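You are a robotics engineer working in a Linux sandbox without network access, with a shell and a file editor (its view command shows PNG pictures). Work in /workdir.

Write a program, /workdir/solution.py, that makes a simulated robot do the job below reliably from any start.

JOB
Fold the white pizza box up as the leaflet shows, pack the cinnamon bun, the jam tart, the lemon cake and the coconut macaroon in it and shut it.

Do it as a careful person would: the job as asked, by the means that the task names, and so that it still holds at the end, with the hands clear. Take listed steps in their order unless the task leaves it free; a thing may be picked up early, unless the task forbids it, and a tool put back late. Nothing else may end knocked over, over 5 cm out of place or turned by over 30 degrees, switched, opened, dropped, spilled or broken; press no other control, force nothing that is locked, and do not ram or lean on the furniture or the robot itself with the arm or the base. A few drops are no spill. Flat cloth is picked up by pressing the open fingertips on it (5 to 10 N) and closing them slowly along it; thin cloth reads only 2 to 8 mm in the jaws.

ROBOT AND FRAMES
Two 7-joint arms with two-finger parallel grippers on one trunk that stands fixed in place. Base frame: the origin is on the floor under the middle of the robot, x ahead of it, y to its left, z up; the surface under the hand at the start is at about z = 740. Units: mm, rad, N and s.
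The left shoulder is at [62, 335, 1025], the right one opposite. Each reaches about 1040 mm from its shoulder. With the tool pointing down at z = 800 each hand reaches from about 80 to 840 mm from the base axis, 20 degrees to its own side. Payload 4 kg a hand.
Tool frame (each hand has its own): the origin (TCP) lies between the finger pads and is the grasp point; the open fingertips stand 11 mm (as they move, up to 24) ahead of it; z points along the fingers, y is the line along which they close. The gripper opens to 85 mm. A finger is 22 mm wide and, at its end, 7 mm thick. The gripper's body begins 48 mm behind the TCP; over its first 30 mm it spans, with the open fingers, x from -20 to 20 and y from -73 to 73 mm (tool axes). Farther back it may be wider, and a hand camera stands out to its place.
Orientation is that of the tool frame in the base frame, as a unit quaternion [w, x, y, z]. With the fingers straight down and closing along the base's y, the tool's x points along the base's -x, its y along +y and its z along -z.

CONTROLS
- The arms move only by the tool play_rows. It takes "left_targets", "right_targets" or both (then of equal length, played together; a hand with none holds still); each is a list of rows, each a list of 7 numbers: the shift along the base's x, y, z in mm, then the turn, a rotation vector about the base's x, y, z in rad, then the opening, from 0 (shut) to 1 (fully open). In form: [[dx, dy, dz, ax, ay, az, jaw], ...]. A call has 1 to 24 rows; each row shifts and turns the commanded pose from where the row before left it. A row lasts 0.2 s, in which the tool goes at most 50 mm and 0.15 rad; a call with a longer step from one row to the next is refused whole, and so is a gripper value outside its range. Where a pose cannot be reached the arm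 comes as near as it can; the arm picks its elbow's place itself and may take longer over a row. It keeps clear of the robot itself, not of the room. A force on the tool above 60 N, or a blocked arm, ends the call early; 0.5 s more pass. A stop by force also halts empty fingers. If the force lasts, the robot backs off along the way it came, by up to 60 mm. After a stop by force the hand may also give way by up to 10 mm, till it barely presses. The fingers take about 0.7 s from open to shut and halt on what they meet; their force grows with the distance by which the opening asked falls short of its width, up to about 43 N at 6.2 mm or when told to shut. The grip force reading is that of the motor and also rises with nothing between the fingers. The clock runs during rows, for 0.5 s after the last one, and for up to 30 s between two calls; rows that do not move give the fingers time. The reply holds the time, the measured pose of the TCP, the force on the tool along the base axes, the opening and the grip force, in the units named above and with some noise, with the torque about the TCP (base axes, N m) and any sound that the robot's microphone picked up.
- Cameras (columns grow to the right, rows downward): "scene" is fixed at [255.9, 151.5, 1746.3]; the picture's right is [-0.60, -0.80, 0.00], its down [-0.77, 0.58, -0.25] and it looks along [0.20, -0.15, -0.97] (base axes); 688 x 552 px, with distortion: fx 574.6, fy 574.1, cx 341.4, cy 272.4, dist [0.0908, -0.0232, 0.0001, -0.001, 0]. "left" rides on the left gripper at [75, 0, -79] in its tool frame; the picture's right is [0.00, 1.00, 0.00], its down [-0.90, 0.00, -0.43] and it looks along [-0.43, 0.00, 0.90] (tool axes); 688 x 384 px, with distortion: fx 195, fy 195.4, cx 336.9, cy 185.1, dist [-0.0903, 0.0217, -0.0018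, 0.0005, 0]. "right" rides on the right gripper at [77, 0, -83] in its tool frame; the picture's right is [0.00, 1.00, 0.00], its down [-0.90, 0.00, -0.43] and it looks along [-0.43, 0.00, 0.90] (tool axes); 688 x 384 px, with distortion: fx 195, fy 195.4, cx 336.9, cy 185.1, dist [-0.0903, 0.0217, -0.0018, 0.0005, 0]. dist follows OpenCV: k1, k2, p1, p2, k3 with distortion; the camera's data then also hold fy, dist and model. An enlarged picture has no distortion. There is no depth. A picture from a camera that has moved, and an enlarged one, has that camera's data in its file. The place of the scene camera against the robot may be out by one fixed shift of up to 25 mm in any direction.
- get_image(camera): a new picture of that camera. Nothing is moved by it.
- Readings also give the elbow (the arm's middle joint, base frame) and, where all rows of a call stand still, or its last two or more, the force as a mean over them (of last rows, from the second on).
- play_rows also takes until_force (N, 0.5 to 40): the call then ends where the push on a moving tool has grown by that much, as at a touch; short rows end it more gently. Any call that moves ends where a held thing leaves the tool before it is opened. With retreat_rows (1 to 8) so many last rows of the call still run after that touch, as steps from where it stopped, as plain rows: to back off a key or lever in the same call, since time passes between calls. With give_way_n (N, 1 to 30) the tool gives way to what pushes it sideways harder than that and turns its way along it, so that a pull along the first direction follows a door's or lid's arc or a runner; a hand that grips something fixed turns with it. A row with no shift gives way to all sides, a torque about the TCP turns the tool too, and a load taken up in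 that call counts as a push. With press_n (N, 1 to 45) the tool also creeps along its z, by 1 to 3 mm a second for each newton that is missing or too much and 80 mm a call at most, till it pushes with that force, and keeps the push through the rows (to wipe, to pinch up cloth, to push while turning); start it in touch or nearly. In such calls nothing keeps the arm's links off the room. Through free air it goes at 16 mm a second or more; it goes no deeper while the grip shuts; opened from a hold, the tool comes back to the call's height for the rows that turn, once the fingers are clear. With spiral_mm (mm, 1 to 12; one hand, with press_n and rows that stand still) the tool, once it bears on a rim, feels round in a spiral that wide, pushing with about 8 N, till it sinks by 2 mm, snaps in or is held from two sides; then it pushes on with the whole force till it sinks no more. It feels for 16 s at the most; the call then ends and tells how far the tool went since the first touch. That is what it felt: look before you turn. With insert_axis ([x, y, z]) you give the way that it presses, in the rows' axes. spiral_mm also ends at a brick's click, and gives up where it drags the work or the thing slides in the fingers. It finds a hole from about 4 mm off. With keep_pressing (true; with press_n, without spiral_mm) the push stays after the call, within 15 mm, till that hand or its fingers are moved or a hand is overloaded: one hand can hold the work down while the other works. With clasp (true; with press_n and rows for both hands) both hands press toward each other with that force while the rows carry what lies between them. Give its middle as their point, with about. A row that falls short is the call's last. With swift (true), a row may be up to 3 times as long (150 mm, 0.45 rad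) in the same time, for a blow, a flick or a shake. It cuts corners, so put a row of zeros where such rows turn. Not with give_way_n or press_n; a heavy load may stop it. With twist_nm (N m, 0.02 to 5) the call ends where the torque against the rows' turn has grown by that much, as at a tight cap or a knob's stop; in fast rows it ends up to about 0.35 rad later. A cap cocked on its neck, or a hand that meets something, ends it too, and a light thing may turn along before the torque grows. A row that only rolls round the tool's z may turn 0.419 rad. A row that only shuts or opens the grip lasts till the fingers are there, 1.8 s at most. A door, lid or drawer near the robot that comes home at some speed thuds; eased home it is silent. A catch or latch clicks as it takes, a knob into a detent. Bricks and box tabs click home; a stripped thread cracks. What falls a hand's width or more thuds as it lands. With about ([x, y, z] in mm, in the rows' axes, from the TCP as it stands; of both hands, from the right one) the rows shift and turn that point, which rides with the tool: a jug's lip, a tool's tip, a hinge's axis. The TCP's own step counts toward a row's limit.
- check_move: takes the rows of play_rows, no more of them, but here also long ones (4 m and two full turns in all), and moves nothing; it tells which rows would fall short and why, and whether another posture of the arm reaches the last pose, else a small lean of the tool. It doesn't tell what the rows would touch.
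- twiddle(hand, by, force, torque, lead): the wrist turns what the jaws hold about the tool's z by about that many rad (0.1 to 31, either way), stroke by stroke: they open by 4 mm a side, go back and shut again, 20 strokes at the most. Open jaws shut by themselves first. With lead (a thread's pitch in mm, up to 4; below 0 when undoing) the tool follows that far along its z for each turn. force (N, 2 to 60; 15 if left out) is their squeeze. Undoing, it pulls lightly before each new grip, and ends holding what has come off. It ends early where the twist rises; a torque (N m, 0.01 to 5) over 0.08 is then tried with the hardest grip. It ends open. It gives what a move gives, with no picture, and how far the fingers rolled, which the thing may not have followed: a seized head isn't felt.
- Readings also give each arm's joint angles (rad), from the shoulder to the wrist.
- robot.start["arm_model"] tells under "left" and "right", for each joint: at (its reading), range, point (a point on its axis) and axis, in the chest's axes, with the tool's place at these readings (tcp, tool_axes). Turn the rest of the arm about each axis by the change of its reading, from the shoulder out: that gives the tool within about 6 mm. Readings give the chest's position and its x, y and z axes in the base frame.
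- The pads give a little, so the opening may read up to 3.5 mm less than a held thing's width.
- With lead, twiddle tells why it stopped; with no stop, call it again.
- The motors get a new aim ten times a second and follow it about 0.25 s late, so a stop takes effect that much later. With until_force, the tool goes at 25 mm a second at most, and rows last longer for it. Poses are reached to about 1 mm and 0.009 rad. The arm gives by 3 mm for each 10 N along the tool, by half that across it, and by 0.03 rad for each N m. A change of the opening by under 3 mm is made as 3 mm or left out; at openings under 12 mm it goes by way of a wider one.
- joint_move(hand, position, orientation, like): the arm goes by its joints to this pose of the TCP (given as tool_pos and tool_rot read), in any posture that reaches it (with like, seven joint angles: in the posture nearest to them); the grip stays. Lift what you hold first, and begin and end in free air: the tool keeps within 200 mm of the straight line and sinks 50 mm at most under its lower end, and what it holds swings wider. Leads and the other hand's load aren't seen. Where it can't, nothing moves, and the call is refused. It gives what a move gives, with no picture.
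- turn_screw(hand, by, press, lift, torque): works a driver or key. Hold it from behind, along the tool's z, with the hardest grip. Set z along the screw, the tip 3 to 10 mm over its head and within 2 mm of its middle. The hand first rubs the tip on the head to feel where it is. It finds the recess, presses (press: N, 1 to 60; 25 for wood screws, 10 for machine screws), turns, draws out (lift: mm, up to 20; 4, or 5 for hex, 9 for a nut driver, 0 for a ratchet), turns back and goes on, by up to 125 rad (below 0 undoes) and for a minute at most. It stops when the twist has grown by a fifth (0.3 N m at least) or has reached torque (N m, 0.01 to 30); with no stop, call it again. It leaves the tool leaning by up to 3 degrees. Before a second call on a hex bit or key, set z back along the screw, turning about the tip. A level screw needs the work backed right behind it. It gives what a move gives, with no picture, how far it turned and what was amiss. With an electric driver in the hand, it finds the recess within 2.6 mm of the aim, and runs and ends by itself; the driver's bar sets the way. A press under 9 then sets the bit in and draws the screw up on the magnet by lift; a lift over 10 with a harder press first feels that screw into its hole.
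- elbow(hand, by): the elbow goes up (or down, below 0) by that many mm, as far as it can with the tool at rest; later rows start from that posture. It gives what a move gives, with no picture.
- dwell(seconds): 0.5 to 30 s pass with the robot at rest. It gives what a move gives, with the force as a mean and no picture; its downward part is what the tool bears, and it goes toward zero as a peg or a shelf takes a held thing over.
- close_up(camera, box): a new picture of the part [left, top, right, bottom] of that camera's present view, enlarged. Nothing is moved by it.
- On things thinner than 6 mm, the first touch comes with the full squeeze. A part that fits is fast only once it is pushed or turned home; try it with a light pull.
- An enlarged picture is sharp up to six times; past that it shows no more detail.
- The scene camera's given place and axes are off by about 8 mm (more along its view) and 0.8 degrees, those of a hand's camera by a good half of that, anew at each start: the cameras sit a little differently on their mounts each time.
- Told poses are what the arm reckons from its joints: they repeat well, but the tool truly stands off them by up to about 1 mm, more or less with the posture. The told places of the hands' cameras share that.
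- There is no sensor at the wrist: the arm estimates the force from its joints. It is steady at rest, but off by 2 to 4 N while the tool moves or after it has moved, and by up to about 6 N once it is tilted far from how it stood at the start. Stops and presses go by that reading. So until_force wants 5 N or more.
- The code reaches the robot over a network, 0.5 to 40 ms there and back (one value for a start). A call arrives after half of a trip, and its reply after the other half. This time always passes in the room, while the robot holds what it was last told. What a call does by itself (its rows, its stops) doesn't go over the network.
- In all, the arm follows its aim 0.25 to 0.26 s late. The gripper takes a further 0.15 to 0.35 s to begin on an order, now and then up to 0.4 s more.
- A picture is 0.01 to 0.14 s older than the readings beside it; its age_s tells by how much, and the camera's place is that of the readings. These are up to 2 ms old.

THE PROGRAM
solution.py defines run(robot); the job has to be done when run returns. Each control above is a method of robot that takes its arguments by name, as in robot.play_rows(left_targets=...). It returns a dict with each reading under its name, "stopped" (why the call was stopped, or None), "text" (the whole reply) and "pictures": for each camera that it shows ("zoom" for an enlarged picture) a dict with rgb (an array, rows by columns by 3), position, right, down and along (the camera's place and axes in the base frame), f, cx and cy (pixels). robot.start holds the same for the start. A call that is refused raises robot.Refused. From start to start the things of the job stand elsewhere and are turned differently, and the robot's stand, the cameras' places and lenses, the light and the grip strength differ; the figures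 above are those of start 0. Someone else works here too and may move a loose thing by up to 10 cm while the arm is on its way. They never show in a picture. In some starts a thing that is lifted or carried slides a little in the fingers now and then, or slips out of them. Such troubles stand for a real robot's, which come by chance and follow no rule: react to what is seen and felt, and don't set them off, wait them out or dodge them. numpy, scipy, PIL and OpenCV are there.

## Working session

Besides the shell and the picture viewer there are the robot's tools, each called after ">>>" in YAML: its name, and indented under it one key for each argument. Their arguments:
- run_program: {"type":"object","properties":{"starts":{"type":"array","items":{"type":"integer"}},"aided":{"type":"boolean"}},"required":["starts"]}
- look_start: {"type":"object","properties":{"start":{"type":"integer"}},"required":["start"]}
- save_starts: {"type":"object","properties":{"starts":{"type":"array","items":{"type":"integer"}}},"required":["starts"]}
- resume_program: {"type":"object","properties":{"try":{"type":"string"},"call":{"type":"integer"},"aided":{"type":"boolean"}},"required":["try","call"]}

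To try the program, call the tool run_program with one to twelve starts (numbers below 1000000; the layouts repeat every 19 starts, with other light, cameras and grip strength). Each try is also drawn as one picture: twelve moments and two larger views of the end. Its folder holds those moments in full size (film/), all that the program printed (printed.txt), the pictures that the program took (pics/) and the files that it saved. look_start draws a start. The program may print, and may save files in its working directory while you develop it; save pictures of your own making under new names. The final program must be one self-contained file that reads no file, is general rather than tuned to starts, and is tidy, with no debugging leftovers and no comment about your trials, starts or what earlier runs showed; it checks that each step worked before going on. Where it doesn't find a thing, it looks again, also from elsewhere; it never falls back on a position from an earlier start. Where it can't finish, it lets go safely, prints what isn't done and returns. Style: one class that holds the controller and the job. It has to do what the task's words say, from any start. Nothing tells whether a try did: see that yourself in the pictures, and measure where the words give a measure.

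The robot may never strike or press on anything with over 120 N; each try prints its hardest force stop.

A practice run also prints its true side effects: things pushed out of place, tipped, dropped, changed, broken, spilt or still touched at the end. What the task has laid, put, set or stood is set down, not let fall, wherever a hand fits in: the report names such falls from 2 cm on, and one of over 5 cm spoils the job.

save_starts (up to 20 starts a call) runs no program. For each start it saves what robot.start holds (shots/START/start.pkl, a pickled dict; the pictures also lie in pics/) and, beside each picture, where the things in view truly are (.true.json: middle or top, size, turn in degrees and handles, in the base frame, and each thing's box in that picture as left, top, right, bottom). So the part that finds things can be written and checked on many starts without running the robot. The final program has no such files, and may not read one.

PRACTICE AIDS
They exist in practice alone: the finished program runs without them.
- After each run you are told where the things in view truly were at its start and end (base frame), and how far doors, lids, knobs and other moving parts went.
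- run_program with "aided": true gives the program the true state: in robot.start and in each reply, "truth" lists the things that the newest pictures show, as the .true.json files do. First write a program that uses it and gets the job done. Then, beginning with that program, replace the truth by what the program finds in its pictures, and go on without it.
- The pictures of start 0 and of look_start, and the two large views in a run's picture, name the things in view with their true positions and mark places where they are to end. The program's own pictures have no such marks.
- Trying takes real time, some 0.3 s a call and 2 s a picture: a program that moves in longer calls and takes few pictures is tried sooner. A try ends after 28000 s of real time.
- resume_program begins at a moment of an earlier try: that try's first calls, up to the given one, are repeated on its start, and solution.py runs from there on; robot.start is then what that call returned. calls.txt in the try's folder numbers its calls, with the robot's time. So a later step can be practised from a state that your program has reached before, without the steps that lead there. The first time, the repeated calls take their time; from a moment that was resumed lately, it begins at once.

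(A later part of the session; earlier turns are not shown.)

```bash
cd /workdir && cat src/p0_head.py src/p2_arm.py && cat dev/aid.py
```

```text
"""Fold a flat pizza box, pack four pastries in it and shut it.

Lengths are in mm, angles in degrees and forces in N. Most places are given in the box frame:
its origin is on the table under the middle of the box's floor, y points to the lid, z up and
x to the robot's side. It is left-handed where the lid lies to the robot's left.
"""
import re
import time
from collections import namedtuple

import cv2
import numpy as np
from scipy import ndimage
from scipy.signal import fftconvolve
from scipy.spatial.transform import Rotation

TABLE = 740.0
CARD = 3.0
UP = np.array([0.0, 0.0, 1.0])
SHOULDER = {'left': np.array([62.0, 335.0, 1025.0]), 'right': np.array([62.0, -335.0, 1025.0])}
WRIST = 310.0
REACH = (265.0, 700.0)
LONGEST_LEAD = 29.0
NEAR, BACK, FAR, FRONT = 0, 90, 180, -90
EDGE_PUSHES = (11.5, 14, 10, 12, 16, 9, 13)
CHART_LOW, CHART_HIGH, CHART_PITCH = (100, -900), (1000, 800), 4

Pose = namedtuple('Pose', 'place axes opening')
Panel = namedtuple('Panel', 'parent hinge way length outline')
Edges = namedtuple('Edges', 'numbers pixels along across fluted darkens')
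Pastry = namedtuple('Pastry', 'name width radius tint leeway specks place')

PALEST_BOARD = (0.14, 0.23)
PASTRIES = (Pastry('cinnamon bun', 51, 25.0, (0.20, 0.26), 0.10, 0, (-28, 29)),
            Pastry('jam tart', 50, 20.0, (0.47, -0.20), 0.18, 0, (28, -27)),
            Pastry('lemon cake', 48, 24.0, (0.0, 0.42), 0.14, 0, (28, 29)),
            Pastry('coconut macaroon', 47, 22.5, (-0.03, -0.05), 0.09, 1, (-28, -27)))


class JobFailed(Exception):
    pass


def both_halves(half):
    return half + [(-x, y) for x, y in reversed(half)]


def blank():
    """The panels of the flat blank: each hangs on its parent and points from its hinge along way."""
    panels = {
        'floor': Panel(None, None, None, None, both_halves([(76.5, -81.7), (76.5, 81.6)])),
        'front': Panel('floor', (0, -81.7), FRONT, 49.1, both_halves([(78, -130.8), (78, -81.7)])),
        'top': Panel('front', (0, -130.8), FRONT, 6.6, both_halves([(73.7, -137.4), (73.7, -130.8)])),
        'inner': Panel('top', (0, -137.4), FRONT, 46.9, both_halves(
            [(25, -184.3), (26.5, -187.4), (57.5, -187.4), (59, -184.3), (70.8, -184.3), (73.5, -137.4)])),
        'back': Panel('floor', (0, 81.6), BACK, 49.0, both_halves([(76.5, 81.6), (76.5, 130.6)])),
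        'lid': Panel('back', (0, 130.6), BACK, 152.8, both_halves([(72.1, 130.6), (72.1, 283.4)])),
        'flap': Panel('lid', (0, 283.4), BACK, 41.6, both_halves([(67.3, 283.4), (55.7, 325)]))}
    for side, way in ((1, NEAR), (-1, FAR)):
        def mirrored(outline):
            return [(side * x, y) for x, y in outline][::side]
        panels['side', side] = Panel('floor', (side * 76.5, 0), way, 49.3, mirrored(
            [(76.5, -78.2), (125.8, -78.2), (125.8, 78.2), (76.5, 78.2)]))
        panels['front ear', side] = Panel(('side', side), (side * 102, -78.2), FRONT, 60.0, mirrored(
            [(80, -138.2), (113.7, -138.2), (123.7, -118.5), (123.7, -78.2), (80, -78.2)]))
        panels['back ear', side] = Panel(('side', side), (side * 102, 78.2), BACK, 56.1, mirrored(
            [(80, 78.2), (123.8, 78.2), (123.8, 114.9), (113.7, 134.3), (80, 134.3)]))
        panels['wing', side] = Panel('lid', (side * 72.1, 207), way, 41.5, mirrored(
            [(72.1, 137), (81, 138.5), (89, 144), (97, 152), (106, 166), (113.6, 182), (113.6, 261),
             (72.1, 277.3)]))
    return panels


PANELS = blank()


def unit(azimuth):
    return np.array([np.cos(np.radians(azimuth)), np.sin(np.radians(azimuth)), 0.0])


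def azimuth_of(vector):
    return np.degrees(np.arctan2(vector[1], vector[0]))


def wrapped(angle):
    return (angle + 180) % 360 - 180


def at_most(vector, length):
    return vector * length / max(np.linalg.norm(vector), length)


def turn(vector):
    """The rotation matrix of a rotation vector in degrees."""
    return cv2.Rodrigues(np.radians(np.asarray(vector, float)))[0]


def down(camera, lean=0.0, toward=0.0):
    """Tool axes with the fingers down, the camera at one azimuth and the wrist leaned toward another."""
    return turn(lean * unit(toward + 90)) @ np.column_stack([unit(camera), unit(camera - 90), -UP])


def lookout(hand, ahead=0.0, aside=0.0, outward=0.0):
    """A pose high over the hand's own half of the table."""
    side = np.sign(SHOULDER[hand][1])
    return Pose(np.array([430 + ahead, (280 + aside) * side, TABLE + 290]), down(outward * side), 0.0)


def twist(hand, place, axes):
    """How far the camera is turned from pointing away from the shoulder."""
    return wrapped(azimuth_of(axes[:, 0]) - azimuth_of(place - SHOULDER[hand]))


def tip_length(opening):
    """How far the fingertips stand ahead of the TCP."""
    return np.sqrt(57.5 ** 2 - (opening / 2 - 5.7) ** 2) - 33.0


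def slope(way, angle):
    """Direction and outer normal of a panel that pointed along way and is raised by angle."""
    c, s, _ = unit(angle)
    return unit(way) * c + UP * s, unit(way) * s - UP * c


def folded(angles):
    """For each panel the rotation and shift that take it from the flat blank to its folded place."""
    places = {'floor': (np.eye(3), np.zeros(3))}
    for name, panel in PANELS.items():
        if panel.parent:
            rotation, shift = places[panel.parent]
            own = turn(angles[name] * unit(panel.way - 90))
            hinge = np.array([*panel.hinge, CARD / 2])
            places[name] = rotation @ own, shift + rotation @ (hinge - own @ hinge)
    return places


class BoxPacker:
    """The controller and the job."""

    def __init__(self, robot):
        self.robot = robot
        self.state = robot.start
        self.aim = {hand: self.measured(hand) for hand in SHOULDER}
        self.mount = {hand: np.zeros(6) for hand in SHOULDER}
        self.fore, self.aft = 'left', 'right'
        self.box = None
        self.angles = {name: 0.0 for name, panel in PANELS.items() if panel.parent}
        self.holder = None
        self.clicks = 0
        self.room = None
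        self.burden = None
        self.pastries = {}

    # ---------------------------------------------------------------- arms

    @property
    def origin(self):
        return np.array([*self.box[:2], TABLE])

    @property
    def mirror(self):
        return np.array([1 if self.fore == 'left' else -1, 1, 1])

    @property
    def axes(self):
        return turn(self.box[2] * UP) * self.mirror

    def local(self, point):
        """A point of the base frame in the box frame."""
        return self.axes.T @ (point - self.origin)

    def call(self, control, **arguments):
        reply = getattr(self.robot, control)(**arguments)
        if 'left_tool_pos' in reply:
            self.state = reply
        self.clicks += sum(line.count('click') for line in reply['text'].split('\n') if 'heard' in line)
        return reply

    def wait(self, seconds):
        self.call('dwell', seconds=seconds)

    def measured(self, hand):
        axes = Rotation.from_quat(np.roll(self.state[hand + '_tool_rot'], -1)).as_matrix()
        opening = float(np.clip(self.state[hand + '_opening'], 0, 85))
        return Pose(np.array(self.state[hand + '_tool_pos']), axes, opening)

    def tip(self, hand):
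        """The point between the fingertips, in the box frame."""
        place, axes, opening = self.measured(hand)
        return self.local(place + axes[:, 2] * tip_length(opening))

    def push(self, hand):
        """The force that the hand exerts, in box axes."""
        return -self.axes.T @ self.state[hand + '_force']

    def holds(self, hand):
        return self.state[hand + '_opening'] > 1.0 and self.state[hand + '_finger_force'] > 0.6

    def give(self, hand, place, push):
        """How far the springy arm has to be aimed past a place to exert a push there."""
        force = self.axes @ push
        out = unit(azimuth_of(place - SHOULDER[hand]))
        sag = 0.3 + ((place - SHOULDER[hand]) @ out / 920) ** 2
        return at_most(force * [0.8, 0.8, sag] + 0.22 * (force[2] * out + (force @ out) * UP), LONGEST_LEAD)

    def reachable(self, hand, point, axes):
        """The tool axes, twisted and leaned about the fingertips as far as the arm needs to get there."""
        heading = azimuth_of(point - SHOULDER[hand])
        wound = twist(hand, point, axes)
        axes = turn((wound - np.clip(wound, -158, 158)) * axes[:, 2]) @ axes
        for _ in range(80):
            span = np.linalg.norm(point - axes[:, 2] * (WRIST + 20) - SHOULDER[hand])
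            if REACH[0] <= span <= REACH[1]:
                break
            axes = turn(0.5 * np.sign(REACH[0] - span) * unit(heading + 90)) @ axes
        return axes

    def pose(self, hand, point, axes, opening=0.0, pad=(0, 0, 0), push=(0, 0, 0)):
        """The pose that puts the fingertips, or the spot pad beside them, on a point of the box frame."""
        point = self.origin + self.axes @ point
        axes = self.reachable(hand, point, self.axes @ axes)
        place = point - axes @ (pad + tip_length(opening) * UP) + self.give(hand, point, push)
        return Pose(place, axes * [1, self.mirror[0], 1], opening)

    def rows(self, hand, last, poses, step, swing):
        """Rows that lead from the last pose through the others, each with the pose at which it ends."""
        rows = []
        for pose in poses:
            shift = pose.place - last.place
            winding = twist(hand, *pose[:2]) - twist(hand, *last[:2])
            if abs(winding) > 150:
                halfway = Pose(last.place + shift / 2, turn(winding / 3 * UP) @ last.axes, pose.opening)
                rows += self.rows(hand, last, [halfway, pose], step, swing)
            else:
                spin = Rotation.from_matrix(pose.axes @ last.axes.T).as_rotvec(degrees=True)
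                count = max(1, int(np.ceil(max(np.linalg.norm(shift) / step, np.linalg.norm(spin) / swing) - 1e-3)))
                row = [*(shift / count).tolist(), *np.radians(spin / count).tolist(), float(pose.opening / 85)]
                for part in np.arange(1, count + 1) / count:
                    rows.append((row, Pose(last.place + shift * part, turn(spin * part) @ last.axes, pose.opening)))
            last = pose
        return rows

    def play(self, paths, step=40.0, swing=8.0, laden=None, **options):
        """Moves the hands along their paths together. Tells whether they went all the way."""
        rows = {hand: self.rows(hand, self.aim[hand], poses, step, swing) for hand, poses in paths.items()}
        count = max(map(len, rows.values()))
        for own in rows.values():
            row, pose = own[-1]
            own += [([0.0] * 6 + row[6:], pose)] * (count - len(own))
        for first in range(0, count, 24):
            part = {hand: own[first:first + 24] for hand, own in rows.items()}
            targets = {hand + '_targets': [row for row, _ in own] for hand, own in part.items()}
            reply = self.call('play_rows', **targets, **options)
            self.aim.update({hand: own[-1][1] for hand, own in part.items()})
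            if not reply['stopped'] and 'out of reach' not in reply['text']:
                continue
            for hand in SHOULDER if 'now the measured one' in reply['text'] else paths:
                self.aim[hand] = self.measured(hand)._replace(opening=self.aim[hand].opening)
            if self.holder and self.holder not in paths:
                self.bear_down()
            if 'left the tool' in str(reply['stopped']):
                self.wait(1)
                if laden is None or self.holds(laden):
                    done = first + int(re.search(r'row (\d+)|$', reply['text']).group(1) or 1) - 1
                    rest = {hand: [pose for _, pose in own[done:]] for hand, own in rows.items()}
                    return self.play(rest, step, swing, laden, **options)
            return False
        return True

    def move(self, hand, *poses, **options):
        return self.play({hand: poses}, **options)

    def haul(self, hand, *poses, **options):
        """Moves a hand that holds something. Tells whether it got there with it."""
        return self.move(hand, *poses, laden=hand, **options) and self.holds(hand)

    def grip(self, hand, opening):
        self.move(hand, *[self.aim[hand]._replace(opening=opening)] * 3)

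    def risen(self, hand, height):
        """The present pose with the fingertips at least so high over the table."""
        place, axes, opening = self.aim[hand]
        return Pose(np.array([*place[:2], max(place[2], TABLE + tip_length(0) + height)]), axes, opening)

    def swing_to(self, hand, pose):
        """Goes to a pose by the joints, into the posture with the elbow up and the wrist unwound."""
        sign = 1 if hand == 'right' else -1
        heading = azimuth_of(pose.place - SHOULDER[hand])
        like = [sign * np.radians(heading), 0.6, 0.0, 1.4, 0.0, 1.1, sign * np.radians(twist(hand, *pose[:2]))]
        self.call('joint_move', hand=hand, position=pose.place.tolist(), like=[float(q) for q in like],
                  orientation=np.roll(Rotation.from_matrix(pose.axes).as_quat(), 1).tolist())
        self.aim[hand] = pose._replace(opening=self.aim[hand].opening)

    def bear_down(self):
        """Makes the hand that pins the card press on it, unless it already does."""
        for _ in range(2):
            if self.push(self.holder)[2] > -22:
                self.trim({self.holder: -28 * UP})

    def trim(self, pushes):
        """Corrects the hands' aims so that they exert the given pushes."""
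        paths = {}
        for hand, push in pushes.items():
            place = self.measured(hand).place
            lead = self.aim[hand].place + self.give(hand, place, push - self.push(hand)) - place
            paths[hand] = [self.aim[hand]._replace(place=place + at_most(lead, LONGEST_LEAD))]
        self.play(paths, step=5)


# ================= dev aid
import pickle, time, traceback
np.set_printoptions(precision=1,suppress=True,linewidth=200)
TN={'front':'front wall','top':'wall top','inner':'inner wall','back':'back wall','lid':'lid','flap':'lid flap'}
SH={'front':'FW','top':'WT','inner':'IW','back':'BW','lid':'LID','flap':'FL'}
for sd,w in((1,'right'),(-1,'left')):
    for k,n,h in(('side','side','S'),('front ear','front ear','FE'),('back ear','back ear','BE'),('wing','lid wing','W')):
        TN[k,sd]=w+' '+n; SH[k,sd]='nf'[sd<0]+h
class Aid(BoxPacker):
    def __init__(s,robot):
        s.n=0; s.T={}; s.f=open('log.txt','w'); s.t0=time.time(); s.pre={}; s.k=0
        if 'left_tool_pos' not in robot.start: robot.start.update(robot.dwell(seconds=.5))
        super().__init__(robot); s.note(robot.start)
    def note(s,r):
        if not(s.n and r.get('pictures') and s.pictured): s.fresh=set()
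        s.pictured=bool(r.get('pictures'))
        for t in r.get('truth',[]): s.T[t['name']]=t; s.fresh.add(t['name'])
    def call(s,name,**k):
        s.n+=1
        try: r=super().call(name,**k)
        except Exception as e: s.say('   !! refused',name,str(e)[:200]); raise
        s.note(r)
        ex=[l for l in r['text'].split('\n') if not l.startswith(('left_','right_','chest','time_s','stops so far')) and 'of its own' not in l and 'joints allow' not in l and l!='taken']
        if ex: s.say('   !',s.n,name,[f.name for f in traceback.extract_stack()[-6:-1] if f.name not in('play','move','wrap')],str(ex)[:260])
        return r
    def say(s,*a): print(*a,file=s.f,flush=True)
    def tname(s,k): return 'white pizza box '+TN[k if s.fore=='left' or isinstance(k,str) else (k[0],-k[1])]
    def tang(s,fresh=False): return {k:s.T[s.tname(k)]['now'] for k in TN if s.tname(k) in (s.fresh if fresh else s.T)}
    def tbox(s):
        b=s.T['white pizza box']; A={**s.angles,**s.tang()}; F=folded(A); m=1 if s.fore=='left' else -1
        P=[(0,0)];Q=[b['centre'][:2]]
        for k in s.tang(True):
            R,t=F[k]; pn=PANELS[k]
            if k in('front','back',('side',1),('side',-1),'lid','flap','top','inner') and (pn.parent=='floor' or pn.parent in s.tang(True)):
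                P.append((R@[*pn.hinge,1.5]+t)[:2]*[m,1]); Q.append(s.T[s.tname(k)]['pivot'][:2])
        P=np.array(P)@[1,1j];Q=np.array(Q)@[1,1j]
        z=((Q-Q.mean())*np.conj(P-P.mean())).sum()+3300*np.exp(1j*np.radians(b['yaw'])); z/=abs(z); c=Q.mean()-z*P.mean()
        return np.array([c.real,c.imag,np.degrees(np.angle(z))%360])
    def log(s,m,hs=None):
        o=f"{s.n} {m} "
        for h in (SHOULDER if hs is None else hs):
            o+=f"{h[0]}{s.tip(h)} P{s.push(h).round().astype(int)}"+(f" w{s.state[h+'_opening']:.1f}/{s.state[h+'_finger_force']:.1f} " if s.state[h+'_opening']>.2 else ' ')
        if 'white pizza box' in s.T:
            b=s.tbox(); A=s.tang(True); d=s.axes.T@[*(b-s.box)[:2],0]; tl=s.T['white pizza box']['tilt']
            o+=f"box({d[0]:.1f},{d[1]:.1f},{wrapped(b[2]-s.box[2]):.1f}{f' tilt{tl}' if tl else ''}) "
            ch={k:v for k,v in A.items() if abs(v-s.pre.get(k,0))>1.4}; s.pre.update(ch)
            o+=' '.join(f'{SH[k]}{v:.0f}' for k,v in ch.items())
        s.say(o)
    def view_of(s,hand,pic,tools):
        s.k+=1; tag='/'.join(f.name for f in traceback.extract_stack()[-8:-2] if f.name not in('run','stages','<listcomp>','<module>','wrap'))
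        d={k:v for k,v in pic.items() if k!='rgb'}; d['png']=cv2.imencode('.png',pic['rgb'])[1]
        d.update(hand=hand,tag=tag,n=s.n,fore=s.fore,tools={h:tuple(v) for h,v in tools.items()},box=None if s.box is None else s.box.copy(),angles=dict(s.angles),mount={h:v.copy() for h,v in s.mount.items()})
        if 'white pizza box' in s.T: d.update(tbox=s.tbox(),tang=s.tang(),fresh=list(s.tang(True)),T={k:v for k,v in s.T.items() if not k.startswith('white pizza box ')})
        d['self']=s.snapshot(('room',))
        pickle.dump(d,open(f'r_{s.n:03d}_{hand[0]}.pkl','wb'))
        return dict(super().view_of(hand,pic,tools),n=s.n)
    def settle(s,views,creases=(),states=()):
        t=time.process_time(); b0=s.box; pickle.dump(([v['n'] for v in views],creases,states),open(f'q_{s.n:03d}.pkl','wb'))
        ok=super().settle(views,creases,states); who=[f.name for f in traceback.extract_stack()[-5:-1] if f.name not in('look','inspect')][-1]
        o=f"{s.n} see {who} {'' if ok else 'NOT-OK '}{s.share(views):.2f} mv{np.linalg.norm((s.box-b0)[:2]):.0f} "+' '.join(f'{SH[k]}={s.angles[k]:.0f}' for k in creases)
        if 'white pizza box' in s.T:
            b=s.tbox(); d=s.axes.T@[*(s.box-b)[:2],0]; dy=wrapped(s.box[2]-b[2]); A=s.tang(True)
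            if 'top' in A and 'inner' in A: A['inner']+=A['top']-s.angles['top']; A['top']=s.angles['top']
            o+=f" err({d[0]:.1f},{d[1]:.1f},{dy:.1f}) "+' '.join(f'{SH[k]}{s.angles[k]-v:+.0f}' for k,v in A.items() if abs(s.angles[k]-v)>(1.5 if k in creases else 4))
            bad=np.linalg.norm(d)>4 or abs(dy)>1.5 or any(abs(s.angles[k]-A[k])>7 for k in creases if k in A) or not ok
            if bad: o+=' BAD'
            if bad and s.cheat and 'white pizza box' in s.fresh:
                s.box=s.box+(b-s.box)*[1,1,0]-[0,0,dy]; s.angles=dict(s.angles); s.angles.update(A); ok=True
        s.say(o); return ok
    cheat=False
    def seen(s,p,place,score,how):
        s.say(f"{s.n} {how} {p.name} {score:.2f} {s.local(place)[:2]}"+(f" err{s.axes.T[:2]@(place-s.T[p.name]['centre'])}" if p.name in s.fresh else ''))
    def snapshot(s,skip=()):
        d={k:v for k,v in s.__dict__.items() if k not in('robot','f','state','t0')+skip}
        d['aim']={h:tuple(a) for h,a in s.aim.items()}; d['pastries']={p.name:v for p,v in s.pastries.items()}; return d
    def adopt(s,d):
        s.__dict__.update(d); s.aim={h:Pose(*v) for h,v in s.aim.items()}; s.pastries={p:s.pastries[p.name] for p in PASTRIES if p.name in s.pastries}
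    def restore(s,run,n):
        import glob
        s.adopt(pickle.load(open(sorted(f for f in glob.glob(f'/workdir/runs/{run}/s_*.pkl') if 'survey' not in f)[0],'rb')))
        s.adopt(pickle.load(open(glob.glob(f'/workdir/runs/{run}/r_{n:03d}_*.pkl')[0],'rb'))['self'])
    def stages(s,names,res=None):
        import glob
        if s.state['time_s']>0.01 and res:
            s.adopt(pickle.load(open(glob.glob(f'/workdir/runs/{res}/s_{names[0]}.pkl')[0],'rb')))
        try:
            for n in names:
                pickle.dump(s.snapshot(),open(f's_{n}.pkl','wb'))
                s.say(f'== {n} call {s.n} t {s.state["time_s"]}'); getattr(s,n)()
        except Exception as e:
            s.say('FAILED',repr(e) if isinstance(e,JobFailed) else traceback.format_exc())
        s.say('real',round(time.time()-s.t0),'sim',s.state['time_s'])
class Truth(Aid):
    cheat=True
ALL=['survey','fold_sides','fold_ears','fold_front','fold_back','fold_lid','pack_all','shut']
```

```bash
cd /workdir && cat src/p4_look.py src/p5_fold.py && cat dev/lg.py
```

```text
    def calibrate(self):
        """Looks at the flat blank from many sides with both cameras and fits their mounts to it."""
        views = []
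        for hand, end, y in ((self.aft, 1, 270), (self.fore, -1, -130)):
            self.retire(*set(SHOULDER) - {hand})
            for point, camera in (((0, 30 * end, 150), 90 * end), ((0, y, 170), 135 * end), ((0, y, 60), FAR),
                                  ((0, y + 60 * end, 80), -90 * end), ((0, y / 2, 150), FAR)):
                self.move(hand, self.pose(hand, point, down(camera)))
                views.append(self.picture(hand))
        self.fit(views, mounts=True, spans=(20, 14, 10, 6, 4, 3, 3))
        return views

    def survey(self):
        """Finds the blank, calibrates both hand cameras on it and maps the free table."""
        for hand in sorted(SHOULDER, key=lambda each: self.aim[each].place[1] * SHOULDER[each][1]):
            self.swing_to(hand, lookout(hand))
        for ahead in (0, 70, -70):
            self.mount = {hand: np.zeros(6) for hand in SHOULDER}
            wide = []
            for outward in (0, 70):
                self.play({hand: [lookout(hand, ahead, 0, outward)] * 3 for hand in SHOULDER})
                wide += [self.picture(hand) for hand in SHOULDER]
            self.search(wide, (250, -450), (730, 350), np.arange(0, 360, 2.5))
            self.fit(wide, mounts=True)
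            if max(self.agreement(view).sum() for view in wide) < 60:
                continue
            self.fore, self.aft = ('left', 'right') if abs(wrapped(self.box[2])) > 90 else ('right', 'left')
            close = self.calibrate()
            shares = [self.share([view]) for view in close]
            self.log(f'survey {[round(100 * share) for share in shares]}', [])
            if min(shares) > 0.5:
                self.chart(wide + close)
                return
        raise JobFailed('the flat box is not to be seen')

    def share(self, views):
        """The share of the box's edges that the views show where they should."""
        found = np.concatenate([self.agreement(view) for view in views])
        return found.sum() / max(len(found), 40)

    def merit(self, views):
        return sum(np.sum(self.agreement(view) - 0.4) for view in views)

    def scan(self, views, name, expected):
        """Sets a crease to the angle that fits the views best."""
        merits = {}
        pitch = 1.0 if name in ('back', 'lid') else 2.0
        for angle in np.arange(-50 if 'ear' in name[0] else 0, max(expected, 55) + 14, pitch):
            self.angles[name] = angle
            merits[angle] = self.merit(views) - np.sqrt(2 * abs(angle - expected) + 8)
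        self.angles[name] = max(merits, key=merits.get)

    def settle(self, views, creases=(), states=()):
        """Fits the box to the views, in each likely state, from where it was and from wherever else it may be."""
        box, angles = self.box, self.angles
        fits = []
        for state in states or [angles]:
            self.angles = state
            self.search(views, box[:2] - 128, box[:2] + 132, box[2] + np.arange(-36, 37, 3))
            moved = np.linalg.norm((self.box - box) * (1, 1, 3)) > 6
            for doubt, start in [(0, box)] + [(8, self.box)] * int(moved):
                self.box, self.angles = start, dict(state)
                self.fit(views, creases, spans=(7, 4))
                for name in creases:
                    self.scan(views, name, state[name])
                self.fit(views, creases, spans=(4, 3))
                fits.append((self.merit(views) - doubt, self.box, self.angles))
        _, self.box, self.angles = max(fits, key=lambda fit: fit[0])
        if self.share(views) > 0.45:
            return True
        self.box, self.angles = box, angles
        return False

    def look(self, hand, *creases, states=()):
        """Measures anew where the box is and how the named creases stand, if need be from higher up."""
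        away = 50 if hand == self.aft else -50
        for shift in ((0, 0), (70, away), (-140, 0), None):
            if self.settle([self.picture(each) for each in SHOULDER if each in (hand, self.holder)], creases, states):
                return
            if shift:
                self.move(hand, self.risen(hand, 240), self.pose(hand, (*self.tip(hand)[:2] + shift, 240), down(FAR)))
        raise JobFailed('the box is not to be seen')

    def inspect(self, hand, y, camera, *creases, height=130, states=()):
        """Looks at the box from above its middle line."""
        self.move(hand, self.risen(hand, height - 40), self.pose(hand, (0, y, height), down(camera)))
        self.look(hand, *creases, states=states)

    def spot_pastry(self, view, pastry, middle, reach, shun=()):
        """The likeliest place of a pastry within reach of a middle, and how much it looks like it there."""
        grid = level_grid(middle[:2] - reach - 36, middle[:2] + reach + 36, 1.0, 22)
        rgb = sample(view['rgb'], self.project(view, grid))
        tint = cv2.GaussianBlur(tints(rgb), (0, 0), 1.5)
        rise = np.gradient(tint, axis=0) + 1j * np.gradient(tint, axis=1)
        rise *= self.in_sight(view, grid)[..., None] / np.sqrt(np.sum(abs(rise) ** 2, -1, keepdims=True) + 0.008 ** 2)
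        around = np.add.outer(np.arange(-36, 37), 1j * np.arange(-36, 37))[..., None]
        radius = abs(around)

        def mean(image, weight, factor=1):
            return fftconvolve(image, factor * weight / weight.sum(), 'same').real

        rim = mean(rise, np.exp(-((radius - pastry.radius) / 1.5) ** 2), np.exp(-1j * np.angle(around)))
        own = mean(np.minimum(tint, 0.75), (radius > 8) & (radius < 18))
        beside = np.maximum(mean(np.minimum(tint, 0.45), (radius > 28) & (radius < 36)), PALEST_BOARD)
        off_tint = np.linalg.norm(own - beside - pastry.tint, axis=-1)
        score = np.linalg.norm(rim, axis=-1) - 3 * np.maximum(off_tint - pastry.leeway, 0)
        if pastry.specks and view['f'] > 2 * (view['position'][2] - TABLE):
            xx, xy, yy = (ndimage.gaussian_filter(np.log(rgb[..., 2] + 12), 1.1, order)
                          for order in ((2, 0), (1, 1), (0, 2)))
            specks = ndimage.maximum_filter((xx + yy) / 2 - np.hypot((xx - yy) / 2, xy), 7)
            specks = np.clip(specks / 0.008 - 0.7, 0, 1)[..., None]
            score += (mean(specks, radius < 23) - mean(specks, (radius > 25) & (radius < 33)))[..., 0]
        for place in shun:
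            score[np.linalg.norm(grid - place, axis=-1) < 25] = 0
        score, grid = score[36:-36, 36:-36], grid[36:-36, 36:-36]
        return grid[np.unravel_index(score.argmax(), score.shape)], score.max()

    # ---------------------------------------------------------------- handling the card

    def retire(self, *hands):
        """Takes hands up and away to their own sides."""
        height = max(self.outline(*PANELS)[:, 2].max() + 35, 130)
        self.play({hand: [self.risen(hand, height), lookout(hand, -30, 200)] for hand in hands})

    def hold(self, hand, y):
        """Pins the card to the table with shut fingers, at y on the box's middle line."""
        if self.holder == hand and np.linalg.norm(self.tip(hand)[:2] - (0, y)) < 10:
            self.bear_down()
            return
        self.let_go()
        way = FRONT if hand == self.fore else BACK
        axes = down(way, 24, way)
        other = self.aft if hand == self.fore else self.fore
        if not self.holds(other) and (self.tip(other)[1] - y) * np.sign(way) > -160:
            self.move(other, self.risen(other, 90), self.pose(other, (0, y, 130) - 170 * unit(way), down(FAR)))
        self.move(hand, self.risen(hand, 90), self.pose(hand, (0, y, 110), axes))
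        self.look(hand)
        self.move(hand, self.pose(hand, (0, y, 85), axes), self.pose(hand, (0, y, 14), axes), step=25)
        self.holder = hand
        self.move(hand, self.pose(hand, (0, y, 6.5), axes, push=-28 * UP), step=6)
        self.trim({hand: -28 * UP})
        self.log('hold', [hand])

    def let_go(self):
        """Lifts the hand that pins the card."""
        if self.holder:
            hand, self.holder = self.holder, None
            here = self.aim[hand]._replace(place=self.measured(hand).place)
            self.move(hand, *[here._replace(place=here.place + z * UP) for z in (0, 5, 15, 100)], step=25)

    def lift_edge(self, hand, name, y, force):
        """Raises a lying panel by pushing on its cut edge with the pad of an open finger and dragging that up."""
        panel = PANELS[name]
        out = unit(panel.way)
        sideways = panel.way in (NEAR, FAR)
        hinge = np.array([panel.hinge[0], y if sideways else panel.hinge[1], 0])
        axes, opening = down(BACK if sideways else FAR, 12, panel.way), 56
        pad = np.array([0, opening / 2 * np.sign(axes[:, 1] @ out), 0])

        def at(radius, height, push=(0, 0, 0)):
            return self.pose(hand, hinge + radius * out + height * UP, axes, opening, pad, push)

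        radius, gap, _ = panel.length * unit(max(self.angles[name], 0))
        height = max(gap - 5, 0)
        ground = -6 * UP * (height == 0)
        self.move(hand, self.risen(hand, 80), at(radius + 8, 80), at(radius + 8, height + 8))
        self.move(hand, at(radius + 8, height, ground), at(radius, height, ground),
                  at(radius - 2, height, ground - 8 * out), step=4)
        for _ in range(2):
            ground[2] = min(ground[2], self.push(hand)[2]) if height == 0 else self.push(hand)[2]
            self.trim({hand: ground - force * out, self.holder: force / 4 * out - 32 * UP})
        self.log('push')
        reached, trace = 0.0, ''
        for _ in range(20):
            contact = self.tip(hand) + axes @ pad - hinge
            edge = contact + (gap - height) * UP
            angle = azimuth_of((edge @ out, edge[2]))
            along, under = slope(panel.way, angle)
            pressure = -self.push(hand) @ along
            trace += f' |{angle:.0f} r{edge @ along:.0f} N{pressure:.0f} T{-self.push(hand) @ under:.0f}'
            if pressure < 0.35 * force or edge @ along < panel.length - 12:
                break
            reached = angle
            if angle > 55:
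                break
            step = self.give(hand, self.aim[hand].place, 0.7 * (pressure - force) * along)
            step -= self.axes @ slope(panel.way, angle + 3)[1] * (4 if angle < 22 else 7)
            self.move(hand, self.aim[hand]._replace(place=self.aim[hand].place + step), step=3)
        self.say(trace)
        pinned = self.aim[self.holder]
        eased = self.measured(self.holder).place + self.give(self.holder, pinned.place, -28 * UP)
        self.play({hand: [at(contact @ out, contact[2] + 3), at(panel.length + 14, contact[2] + 15)],
                   self.holder: [pinned._replace(place=eased)]}, step=15)
        self.angles[name] = max(self.angles[name], (0.5 if name == 'inner' else 0.6) * reached - 9)
        self.look(hand)

    def bend(self, hand, name, y, top):
        """Pushes a lifted side panel over to the angle top and keeps it there till the crease has set."""
        panel, start = PANELS[name], min(self.angles[name], 75)
        out, hinge = unit(panel.way), np.array([panel.hinge[0], y, CARD / 2])
        axes = down(BACK, 26, BACK)
        corners = np.array([(x, side * y, -z) for x in (-8, 8) for side in (1, -1)
                            for y, z in ((5.5, 0), (11, 6.5), (12.5, 11))]) @ axes.T

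        def at(angle, force, off=(0, 0, 0)):
            along, under = slope(panel.way, angle)
            if angle < 95:
                point = hinge + panel.length * along + CARD / 2 * under + 12.5 * out
                point[2] = max(point[2] - 15, 5)
                return self.pose(hand, point + off, axes, push=-force * out)
            corner = corners[np.argmin(corners @ under)] * [1, 0, 1]
            return self.pose(hand, hinge + (panel.length - 8) * along + CARD / 2 * under - corner, axes,
                             push=-force * under)

        self.move(hand, self.risen(hand, 55), at(start, 0, 12 * out + 45 * UP), at(start, 0, 9 * out))
        if self.move(hand, *[at(angle, 5) for angle in np.linspace(start, 90, 5)], step=15, until_force=25):
            self.move(hand, *[at(angle, 5) for angle in np.linspace(105, top, 5)], step=15)
            self.log('bent', [hand])
            self.wait(5)
            self.move(hand, *[at(angle, 0) for angle in np.linspace(top, 0.6 * top - 15, 5)], step=20)
            self.angles[name] = 0.57 * top
        self.move(hand, self.pose(hand, self.tip(hand) + 6 * out, axes))

    def turn_ear(self, hand, name, top):
        """Sweeps a shut hand round an ear's upright hinge till the ear is turned in by top."""
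        panel = PANELS[name]
        side, end = name[1], unit(panel.way)[1]
        hinge = np.array([side * 77, panel.hinge[1], 8])
        axes = down(panel.way)

        def at(angle, rise=0):
            c, s, _ = unit(angle)
            along, behind = np.array([-side * s, end * c, 0]), np.array([side * c, end * s, 0])
            finger = max(11 * abs(s) + 5.5 * abs(c), 7 * abs(s) + 22 * abs(c))
            return self.pose(hand, hinge + 40 * along + (CARD / 2 + finger) * behind + rise * UP, axes)

        start = self.angles[name] - 22
        self.move(hand, self.risen(hand, 75), at(start, 70), at(start, 10))
        self.move(hand, *map(at, np.linspace(start, top, 13)), step=20)
        self.log('ear', [hand])
        self.wait(5)
        self.move(hand, *map(at, np.linspace(top, 75, 7)), at(75, 70), step=25)

    def end_pose(self, hand, name, chain, lean, opening=0.0):
        """The grip on the panel at one end of the blank, with the wall that carries it raised by chain."""
        panel = PANELS[name]
        root = np.array([0, np.sign(panel.hinge[1]) * 81.6, CARD / 2])
        radius = abs(panel.hinge[1]) - 81.6 + min(chain / 10, 1)
        point = root + radius * slope(panel.way, chain)[0] + 16 * slope(panel.way, 90 - lean)[0]
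        return self.pose(hand, point, down(FAR, lean, panel.way), opening)

    def scoop(self, hand, name):
        """Slips one finger under the lifted panel at an end of the blank and pinches that panel."""
        panel = PANELS[name]
        out, hinge = unit(panel.way), np.array([*panel.hinge, 0])
        axes = down(FAR, 30, panel.way)

        def at(radius, height, opening):
            pad = (0, np.sign(axes[:, 1] @ out) * opening / 2, 0)
            return self.pose(hand, hinge + radius * out + height * UP, axes, opening, pad)

        start = panel.length + 12
        self.move(hand, self.risen(hand, 55), *[at(start, 50, 36)] * 2, at(start, 6, 36), step=25)
        self.move(hand, at(panel.length - 14, 7, 36), at(20, 10, 36), at(16, 12, 28), at(13, 13, 20), at(11, 14, 12),
                  *[self.end_pose(hand, name, 0, 30)] * 4, step=9)
        self.log('scoop', [hand])

    def pinch_from_above(self, hand, name):
        """Pinches the panel at an end of the blank where it already stands up."""
        panel = PANELS[name]
        above = self.pose(hand, (*panel.hinge, 75) + 27 * unit(panel.way), down(FAR, 20, panel.way), 44)
        self.move(hand, above, above, self.end_pose(hand, name, 0, 20, 44), step=25)
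        self.grip(hand, 0)
        self.log('pinch', [hand])

    def spots(self, places, x, y):
        """Where a point of the box frame is with the box at each of many places, as complex numbers."""
        return places[:, :2] @ (1, 1j) + complex(self.mirror[0] * x, y) * np.exp(1j * np.radians(places[:, 2]))

    def lack(self, places, x, y, need):
        """By how much the free room round that point falls short of the need."""
        cell = (self.spots(places, x, y) - complex(*CHART_LOW)) / CHART_PITCH
        return np.maximum(need - ndimage.map_coordinates(self.room, [cell.real, cell.imag], order=1), 0)

    def best_place(self, stages):
        """The place for the box where weighted stages of work have room and are in easy reach."""
        square = 180 * round(self.box[2] / 180)
        places = np.stack(np.meshgrid(self.box[0] + np.arange(-200, 201, 10), self.box[1] + np.arange(-300, 301, 10),
                                      square + np.arange(-30, 31, 3.0)), -1).reshape(-1, 3)
        places = np.vstack([self.box, places])

        cost = 0.004 * np.sum((places - self.box) ** 2, 1) + 3 * (places[:, 2] - square) ** 2
        middle = [(x, y) for x in (-76, 0, 76) for y in range(-80, 290, 60)]
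        for x, y in middle + both_halves([(114, 182), (114, 261), (56, 325)]):
            cost += 4 * self.lack(places, x, y, 15) ** 2 + self.lack((places + self.box) / 2, x, y, 0) ** 2
        for weight, spaces, reaches in stages:
            cost += 8 * weight * sum(self.lack(places, *space) ** 2 for space in spaces)
            for hand, x, y in reaches:
                span = abs(self.spots(places, x, y) - complex(*SHOULDER[hand][:2]))
                cost += weight * (0.05 * (span - span.clip(340, 600)) ** 2 + (span - span.clip(285, 685)) ** 2)
        return places[np.argmin(cost) if cost[0] - cost.min() > 150 else 0]

    def draw_box(self, hand, wall, axes, opening, target):
        """Takes the box by a spot of a wall and draws it over the table toward a place."""
        above, astride = (self.pose(hand, (*wall, z), axes, 40) for z in (75, 22))
        self.move(hand, above, above, astride, step=25)
        self.grip(hand, opening)
        grip, path = self.aim[hand], []
        for part in np.linspace(0, 1, 7):
            x, y, yaw = part * (target - self.box)
            rotation = turn(yaw * UP)
            path.append(Pose(self.origin + (x, y, 0) + rotation @ (grip.place - self.origin),
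                             rotation @ grip.axes, opening))
        self.haul(hand, *path, step=15, swing=3)
        done = np.argmin([np.linalg.norm(pose.place - self.aim[hand].place) for pose in path]) / 6
        self.log(f'slid {self.box} {target}', [hand])
        self.box = self.box + done * (target - self.box)
        self.grip(hand, 40)

    def slide_box(self, hand, wall, camera, opening, target):
        """Slides the box to a place and checks that it is there."""
        for _ in range(3):
            if np.linalg.norm((target - self.box) * (1, 1, 3)) < 15:
                return
            self.let_go()
            self.retire(*set(SHOULDER) - {hand})
            self.draw_box(hand, wall, down(camera), opening, target)
            self.inspect(hand, 2 * wall[1] if camera == BACK else -20, camera)

    def pull_free(self, side, target):
        """Holds down what lies on the blank and draws the blank out from under it by a raised side."""
        x, y, _ = self.local(self.burden)
        above, pinning = (self.pose(self.aft, (x, y, z), down(FAR), push=-force * UP) for z, force in ((130, 0), (2, 14)))
        self.move(self.aft, self.risen(self.aft, 130), above)
        self.move(self.aft, pinning, step=12)
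        self.log('burden', [self.aft])
        self.let_go()
        self.draw_box(self.fore, (side * 76.5, -25), down(FRONT, 20, FRONT), 0, target)
        self.move(self.aft, above, step=20)
        self.retire(self.fore)
        self.inspect(self.aft, 150, FAR)
import sys,glob,re
a=sys.argv[1:]; runs=sorted(glob.glob('/workdir/runs/*')); n=runs[-1].split('/')[-1][:3]
if a and a[0].startswith('@'): n=a.pop(0)[1:]
pat=a[0] if a else '.'
for d in glob.glob(f'/workdir/runs/{n}'+('' if 'start' in n else '*')):
    print('#####',d.split('/')[-1]); on=len(a)<2
    for l in open(d+'/log.txt'):
        if l.startswith('==') and len(a)>1: on=bool(re.search(a[1],l))
        if on and re.search(pat,l): print(re.sub(r'\[ +','[',re.sub(' +',' ',l.rstrip())).replace('. ',' ').replace(' ]',']'))
```

```bash
cd /workdir && for r in 045_start43 042_start18 045_start44 045_start38; do echo "#### $r"; sed -n '/== fold_front/,/== fold_back/p' runs/$r/log.txt | sed -n '/hook/,$p' | cut -c1-220; done
```

```text
#### 045_start43
220 hook l[  1.9 -68.4  61.2] P[ 1  3 -1] w46.0/0.2 box(-0.7,-0.3,0.1) WT49 IW22
221 roll l[  2.3 -63.   45.1] P[-1  3 -3] w43.7/1.6 box(-0.7,-0.3,0.1) WT61 IW26
222 roll l[  1.4 -68.7  30.9] P[ 0  7 -6] w30.0/3.8 box(-0.7,-0.2,0.1) WT91 IW39
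223 roll l[  1.2 -72.8  26.7] P[ -1   4 -10] w22.1/5.1 box(-0.7,-0.2,0.1) WT98 IW51
224 deep l[  0.4 -72.2  16.9] P[ -1   5 -13] w22.9/7.9 box(-0.7,-0.2,0.1) IW58
227 squeezed l[  0.1 -73.8  16.4] P[ -1   1 -12] w21.2/24.2 box(-0.6,-0.2,0.1) FW89 WT95 IW65
   ! 229 play_rows ['stages', 'fold_front', 'press_tabs'] ['stopped in row 4 (left hand): the held thing left the tool; the commanded pose is now the measured one']
233 cage l[-44.1 -76.8  14. ] P[-3  3 -4] w17.2/27.5 box(-2.7,-2.3,-1.0) WT78 IW90
237 see fold_front 0.74 mv3 FW=80 err(1.0,0.5,0.1) FW-10 BAD
242 slid [419.2  18.6 172.6] [409.2  98.6 180. ] l[  30.9 -155.4   21. ] P[ 1  1 -1] w9.2/12.3 box(19.6,-77.0,7.1) WT71 IW109
245 see slide_box 0.75 mv0  err(1.0,-0.4,-0.0) 
== fold_back call 245 t 435.6
#### 042_start18
215 hook r[  1.  -68.9  63.5] P[ 1 -1 -2] w46.4/0.4 box(-0.2,1.0,0.2) FW88 nS88 nFE89
216 roll r[  1.9 -62.4  46.9] P[-2  0 -3] w43.5/1.2 box(-0.2,1.1,0.2) FW90 WT48 IW38
217 roll r[  1.1 -67.   32.8] P[-1  1 -3] w29.6/1.0 box(-0.2,1.1,0.2) WT91
218 roll r[  0.5 -72.4  27.1] P[ 0  1 -8] w19.2/4.0 box(-0.2,1.1,0.2) WT98 IW58 nS90
219 deep r[ -0.4 -71.5  21.6] P[ -3  -1 -21] w20.7/10.7 box(-0.2,1.1,0.2) 
222 squeezed r[ -0.5 -72.9  21.1] P[ -1  -5 -17] w19.2/41.1 box(-0.2,1.0,0.2) WT93 IW68
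225 cage r[-41.2 -78.5  15. ] P[-6 -1 -6] w9.5/23.8 box(-2.3,-1.1,1.4) WT71 IW109
228 press l[ 42.4 -84.9  65.1] P[-3 -1 -1] r[-44.5 -79.   14.8] P[ 0  0 -4] w9.2/23.2 box(-7.2,-0.9,0.2) 
229 press l[ 42.9 -83.2  58.7] P[-2  1 -2] r[-44.4 -79.   14.8] P[ 0  0 -5] w9.2/23.5 box(-7.2,-0.9,0.2) 
230 press l[ 43.1 -82.1  57. ] P[-2 -1 -6] r[-44.4 -78.9  14.8] P[ 0  0 -4] w9.2/23.2 box(-7.2,-0.9,0.2) 
231 press l[ 43.1 -81.7  56.6] P[ -2  -1 -11] r[-44.4 -78.9  14.8] P[ 0  0 -4] w9.2/23.7 box(-7.0,-0.9,0.4) 
232 press l[ 43.1 -81.2  55.9] P[ -2  -2 -15] r[-44.4 -78.9  14.8] P[ 0  0 -4] w9.2/23.6 box(-7.0,-0.9,0.4) 
238 see fold_front 0.91 mv6 FW=89 err(0.1,-0.1,0.0) 
242 slid [ 424.5 -172.4   -0.3] [ 404.5 -212.4    0. ] r[  20.9 -119.1   20.5] P[ 0 -2 -1] w9.5/26.7 box(19.5,-40.8,0.4) WT76 IW105
245 see slide_box 0.87 mv1  err(0.4,-0.2,0.1) 
== fold_back call 245 t 447.8
#### 045_start44
221 hook l[ -2.1 -70.5  59.9] P[-4 -1 -2] w46.1/0.0 box(-0.3,0.3,-0.1) FW87 WT39 IW33
222 roll l[ -2.1 -64.1  43.8] P[-1  1 -1] w43.2/0.6 box(-0.3,0.4,-0.2) WT52 IW42
223 roll l[ -3.3 -68.3  30.5] P[-1  1 -4] w28.8/1.5 box(-0.2,0.3,-0.1) FW90 WT76 IW61
224 roll l[ -3.2 -72.2  23.2] P[ 0 -1 -4] w23.3/1.2 box(-0.2,0.3,-0.1) FW89 WT88 IW65
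   ! 225 play_rows ['stages', 'fold_front', 'roll_inner'] ['stopped in row 4 (left hand): the held thing left the tool; the commanded pose is now the measured one']
228 deep l[ -3.7 -73.1  16. ] P[ 4  4 -6] w21.1/5.7 box(-0.0,-0.0,0.2) WT92 IW68
231 squeezed l[ -3.6 -78.3  16.7] P[ 3  3 -7] w10.3/10.1 box(-0.0,0.1,0.2) WT70 IW109
234 cage l[-45.2 -78.8  13.1] P[1 0 0] w9.1/10.6 box(-0.0,0.1,0.2) FW90
   ! 237 play_rows ['stages', 'fold_front', 'press_tabs'] ['heard: click, click']
237 press l[-45.5 -78.5  12.9] P[2 2 0] w9.6/10.8 r[ 45.  -81.8  56.6] P[ -1  -5 -22] box(-0.3,0.4,-0.2) WT81 IW99
238 press l[-45.5 -78.6  12.8] P[3 3 0] w9.6/11.1 r[ 44.9 -79.8  54.1] P[  0  -4 -30] box(-0.3,0.3,-0.2) WT90 IW90
244 see fold_front 0.81 mv0 FW=80 err(0.6,-0.2,0.3) FW-9 BAD
248 slid [ 489.1 -117.8  179.4] [519.1 -47.8 180. ] l[ -29.6 -148.5   20. ] P[ 0 -2  1] w9.6/20.5 box(-30.4,-69.9,0.6) 
251 see slide_box 0.83 mv1  err(0.3,-0.1,0.0) 
== fold_back call 251 t 452.2
#### 045_start38
210 hook l[  0.4 -68.7  62. ] P[ 0  2 -2] w46.0/0.4 box(0.6,0.4,0.0) WT31 IW38 nFE90
211 roll l[  2.  -62.6  45.2] P[-1  2 -4] w43.6/1.3 box(0.6,0.4,0.0) WT41 IW48
212 roll l[  0.6 -68.2  32.7] P[-3  4 -7] w28.0/3.9 box(0.6,0.7,-0.1) WT59 IW76 nFE93 fFE93
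213 roll l[  0.  -72.7  28.2] P[ -3   3 -10] w19.6/5.4 box(0.6,0.7,-0.1) IW97 nS87
214 deep l[ -0.7 -73.3  14.5] P[ 0  1 -6] w18.8/3.7 box(0.6,0.7,-0.1) WT62 IW103 nFE91 fFE91
217 squeezed l[ -0.4 -77.9  12.1] P[ 2  0 -4] w9.2/24.1 box(0.6,0.8,-0.1) IW118
220 cage l[-44.7 -78.2  10.4] P[ 0 -5  2] w9.2/17.5 box(0.4,0.8,0.1) WT59 IW121
223 press l[-45.  -77.8  10.4] P[ 0 -1  1] w9.2/17.7 r[ 44.8 -79.9  57.8] P[ -1  -3 -22] box(0.2,0.9,0.2 tilt1) WT60 IW119
224 press l[-45.  -77.9  10.4] P[1 0 1] w9.2/16.7 r[ 44.9 -78.5  56. ] P[  0  -4 -32] box(0.2,0.8,0.2 tilt1) WT63 IW117 nFE90 fFE90
   ! 225 play_rows ['stages', 'fold_front', 'press_tabs'] ['heard: click, click']
225 press l[-45.  -78.   10.4] P[1 0 0] w9.2/17.9 r[ 44.7 -77.5  53.9] P[ -1  -5 -38] box(0.5,0.9,-0.0) WT81 IW100 nS89
226 press l[-45.  -78.   10.4] P[1 1 1] w9.6/17.9 r[ 44.8 -76.3  52.9] P[ -1  -6 -44] box(0.7,0.7,-0.2) 
232 see fold_front 0.84 mv0 FW=80 err(-1.5,-0.4,-0.2) FW-9 BAD
236 slid [ 489.7 -122.7  179.1] [509.7 -62.7 180. ] l[ -17.3 -137.3   19.9] P[ 1 -2  0] w9.6/17.8 box(-17.5,-58.8,0.9) WT86 IW95 fS89
239 see slide_box 0.83 mv2  err(-0.7,0.1,-0.0) 
== fold_back call 239 t 428.2
```

```bash
cd /workdir && sed -n 1,22p runs/045_start45/log.txt | cut -c1-330; grep -h "heard" -A1 runs/0[34]*/log.txt | grep press\  | sed -E 's/ +/ /g' | cut -c1-140 | tail -30
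```

```text
== survey call 0 t 0.0
   ! 23 play_rows ['stages', 'survey', 'calibrate'] ['left hand out of reach, approached as far as the arm can: row 3 (row 3: joint 6, 7 at its end (1 is at the shoulder); short by 3.0 mm and 0.122 rad)']
   ! 25 play_rows ['stages', 'survey', 'calibrate'] ['left hand out of reach, approached as far as the arm can: row 1 (row 1: joint 6, 7 at its end (1 is at the shoulder); short by 7.0 mm and 0.14 rad)']
   ! 27 play_rows ['stages', 'survey', 'calibrate'] ['left hand out of reach, approached as far as the arm can: row 1 (row 1: joint 6, 7 at its end (1 is at the shoulder); short by 9.0 mm and 0.14 rad)']
   ! 29 play_rows ['stages', 'survey', 'calibrate'] ['left hand out of reach, approached as far as the arm can: row 1 (row 1: joint 6, 7 at its end (1 is at the shoulder); short by 1.0 mm and 0.14 rad)']
30 survey [99, 99, 99, 100, 100, 99, 99, 99, 99, 99] box(-0.0,-0.4,0.1) 
== fold_sides call 30 t 54.7
   ! 31 play_rows ['fold_sides', 'stand_up', 'hold'] ["left hand out of reach, approached as far as the arm can: row 5 (row 5: the arm would meet the robot's body; short by 10.0 mm and 0.105 rad)"]
32 see hold 0.99 mv0  err(-0.1,0.3,-0.1) 
35 hold l[  0.2 -32.    6.5] P[ -3   4 -28] box(0.1,-0.3,0.1) 
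38 see stand_up 0.97 mv1  err(-0.1,1.4,-0.1) 
42 push l[  0.1 -32.9   6.4] P[ -4   4 -34] r[-96.1   6.2   6. ] P[11  0 -6] w57.6/4.9 box(0.1,-1.2,0.1) 
 |0 r47 N11 T-6 |2 r47 N13 T3 |7 r47 N12 T5 |11 r46 N9 T6 |16 r46 N12 T6 |22 r46 N12 T7 |27 r46 N11 T8 |36 r46 N11 T9 |46 r47 N10 T8 |55 r47 N10 T8 |64 r47 N11 T9
55 see lift_edge 0.93 mv1  err(-0.0,1.1,0.0) 
58 bent r[-50.1   6.5  26.3] P[ 16   2 -13] box(3.2,-2.1,-1.1) fS143 fFE-15 fBE-15
64 see stand_up 0.94 mv4 fS=85 fBE=-14 fS=85 err(0.2,0.7,-0.0) fFE-6
67 bent r[-46.3   5.8  25.4] P[ 12   2 -25] box(-0.0,-0.8,0.0) fS150 fFE-36 fBE-36
73 see stand_up 0.92 mv0 fS=93 fBE=-41 fS=93 err(0.2,1.2,0.1) fFE+21
78 slid [ 365.7 -208.9  212.1] [ 465.7 -178.9  177. ] r[-150.    88.2   20.8] P[0 0 0] w2.9/21.6 box(-100.9,24.9,-35.1) fS90 fFE-41 fBE-41
81 see slide_box 0.98 mv1  err(-0.3,1.1,0.0) 
84 see hold 0.95 mv1  err(0.3,0.6,-0.0) 
87 hold l[  1.1 -32.4   6.5] P[  2  -1 -29] box(-0.3,-0.6,0.0) 
188 press l[-44. -77.1 12.6] P[ 0 1 -4] w9.6/11.7 r[ 43.8 -81.8 56.5] P[ 0 -1 -22] box(-3.8,1.1,-0.3) WT82 IW98
212 press l[-47.4 -78.7 9.1] P[1 3 1] w9.2/11.0 r[ 44. -77.9 53.6] P[ 2 -3 -38] box(-1.0,-0.0,-0.0) WT81 IW100
272 press l[-47.3 -78.9 10.6] P[0 3 0] w9.6/14.6 r[ 49.3 -77.3 51.8] P[ 2 -5 -42] box(0.5,-1.5,-0.3) WT81 IW100
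229 press l[-44. -80. 11.9] P[ 0 -2 -2] w9.6/12.3 r[ 46.7 -81.9 55.1] P[ -2 -2 -17] box(-4.8,-1.6,-0.4) WT80 IW100
223 press l[-46.4 -78.9 10.2] P[-1 2 3] w9.2/11.0 r[ 46.8 -77.9 53.4] P[ -1 -2 -34] box(1.0,-0.2,-0.2) WT80 IW100
223 press l[-45.7 -77.2 10.9] P[ 0 -1 -1] w9.6/9.6 r[ 47.6 -81.2 56.8] P[ 0 -1 -17] box(-2.4,1.2,-0.4) WT81 IW100
244 press l[-46.2 -78.9 11.2] P[ 0 3 -2] w9.6/14.4 r[ 47.1 -76.9 51.7] P[ 5 -5 -38] box(-0.6,-1.1,0.1) WT82 IW99
221 press l[-45.7 -75.9 11.4] P[-1 0 -3] w9.6/10.1 r[ 45.9 -80.7 56.5] P[ 1 -3 -21] box(-4.9,2.1,-0.6) WT81 IW100
267 press l[-46.6 -79.9 10.7] P[1 1 0] w9.1/13.3 r[ 45. -80.6 54.5] P[ 2 -5 -38] box(-0.6,-1.1,0.0) WT81 IW99
274 press l[ 45.2 -81.4 55.8] P[ -5 -4 -26] r[-45.9 -78.8 13.8] P[ 1 0 -3] w9.5/17.4 box(-5.3,-0.5,0.3) WT80 IW100
225 press l[-45. -78. 10.4] P[1 0 0] w9.2/17.9 r[ 44.7 -77.5 53.9] P[ -1 -5 -38] box(0.5,0.9,-0.0) WT81 IW100 nS89
235 press l[-45.6 -77.3 12.5] P[ 1 -2 -1] w9.6/14.9 r[ 45.4 -83.3 57.7] P[ -2 -5 -24] box(-0.5,1.1,-0.2) WT80 IW100
237 press l[-45.5 -78.5 12.9] P[2 2 0] w9.6/10.8 r[ 45. -81.8 56.6] P[ -1 -5 -22] box(-0.3,0.4,-0.2) WT81 IW99
232 press l[-45.3 -79.2 12.1] P[ 2 2 -1] w9.6/17.6 r[ 44.9 -79.1 53.4] P[ 2 -7 -45] box(-2.6,-0.8,-0.0) WT81 IW99
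228 press l[-45.9 -77.8 12.8] P[ 1 -2 0] w9.2/20.6 r[ 45. -84. 58.4] P[ -2 -4 -29] box(-0.4,0.8,0.1) WT80 IW100
241 press l[-43.1 -79.9 11.9] P[-2 -2 -3] w9.7/10.0 r[ 47.4 -83.4 56.3] P[ -1 -3 -20] box(-4.6,-1.7,-0.1) WT81 IW100
232 press l[-45.1 -79. 12.6] P[1 1 0] w9.4/21.4 r[ 45.8 -78.1 52.4] P[ 2 -6 -51] box(-0.1,-0.8,-0.1 tilt1) WT82 IW99
```

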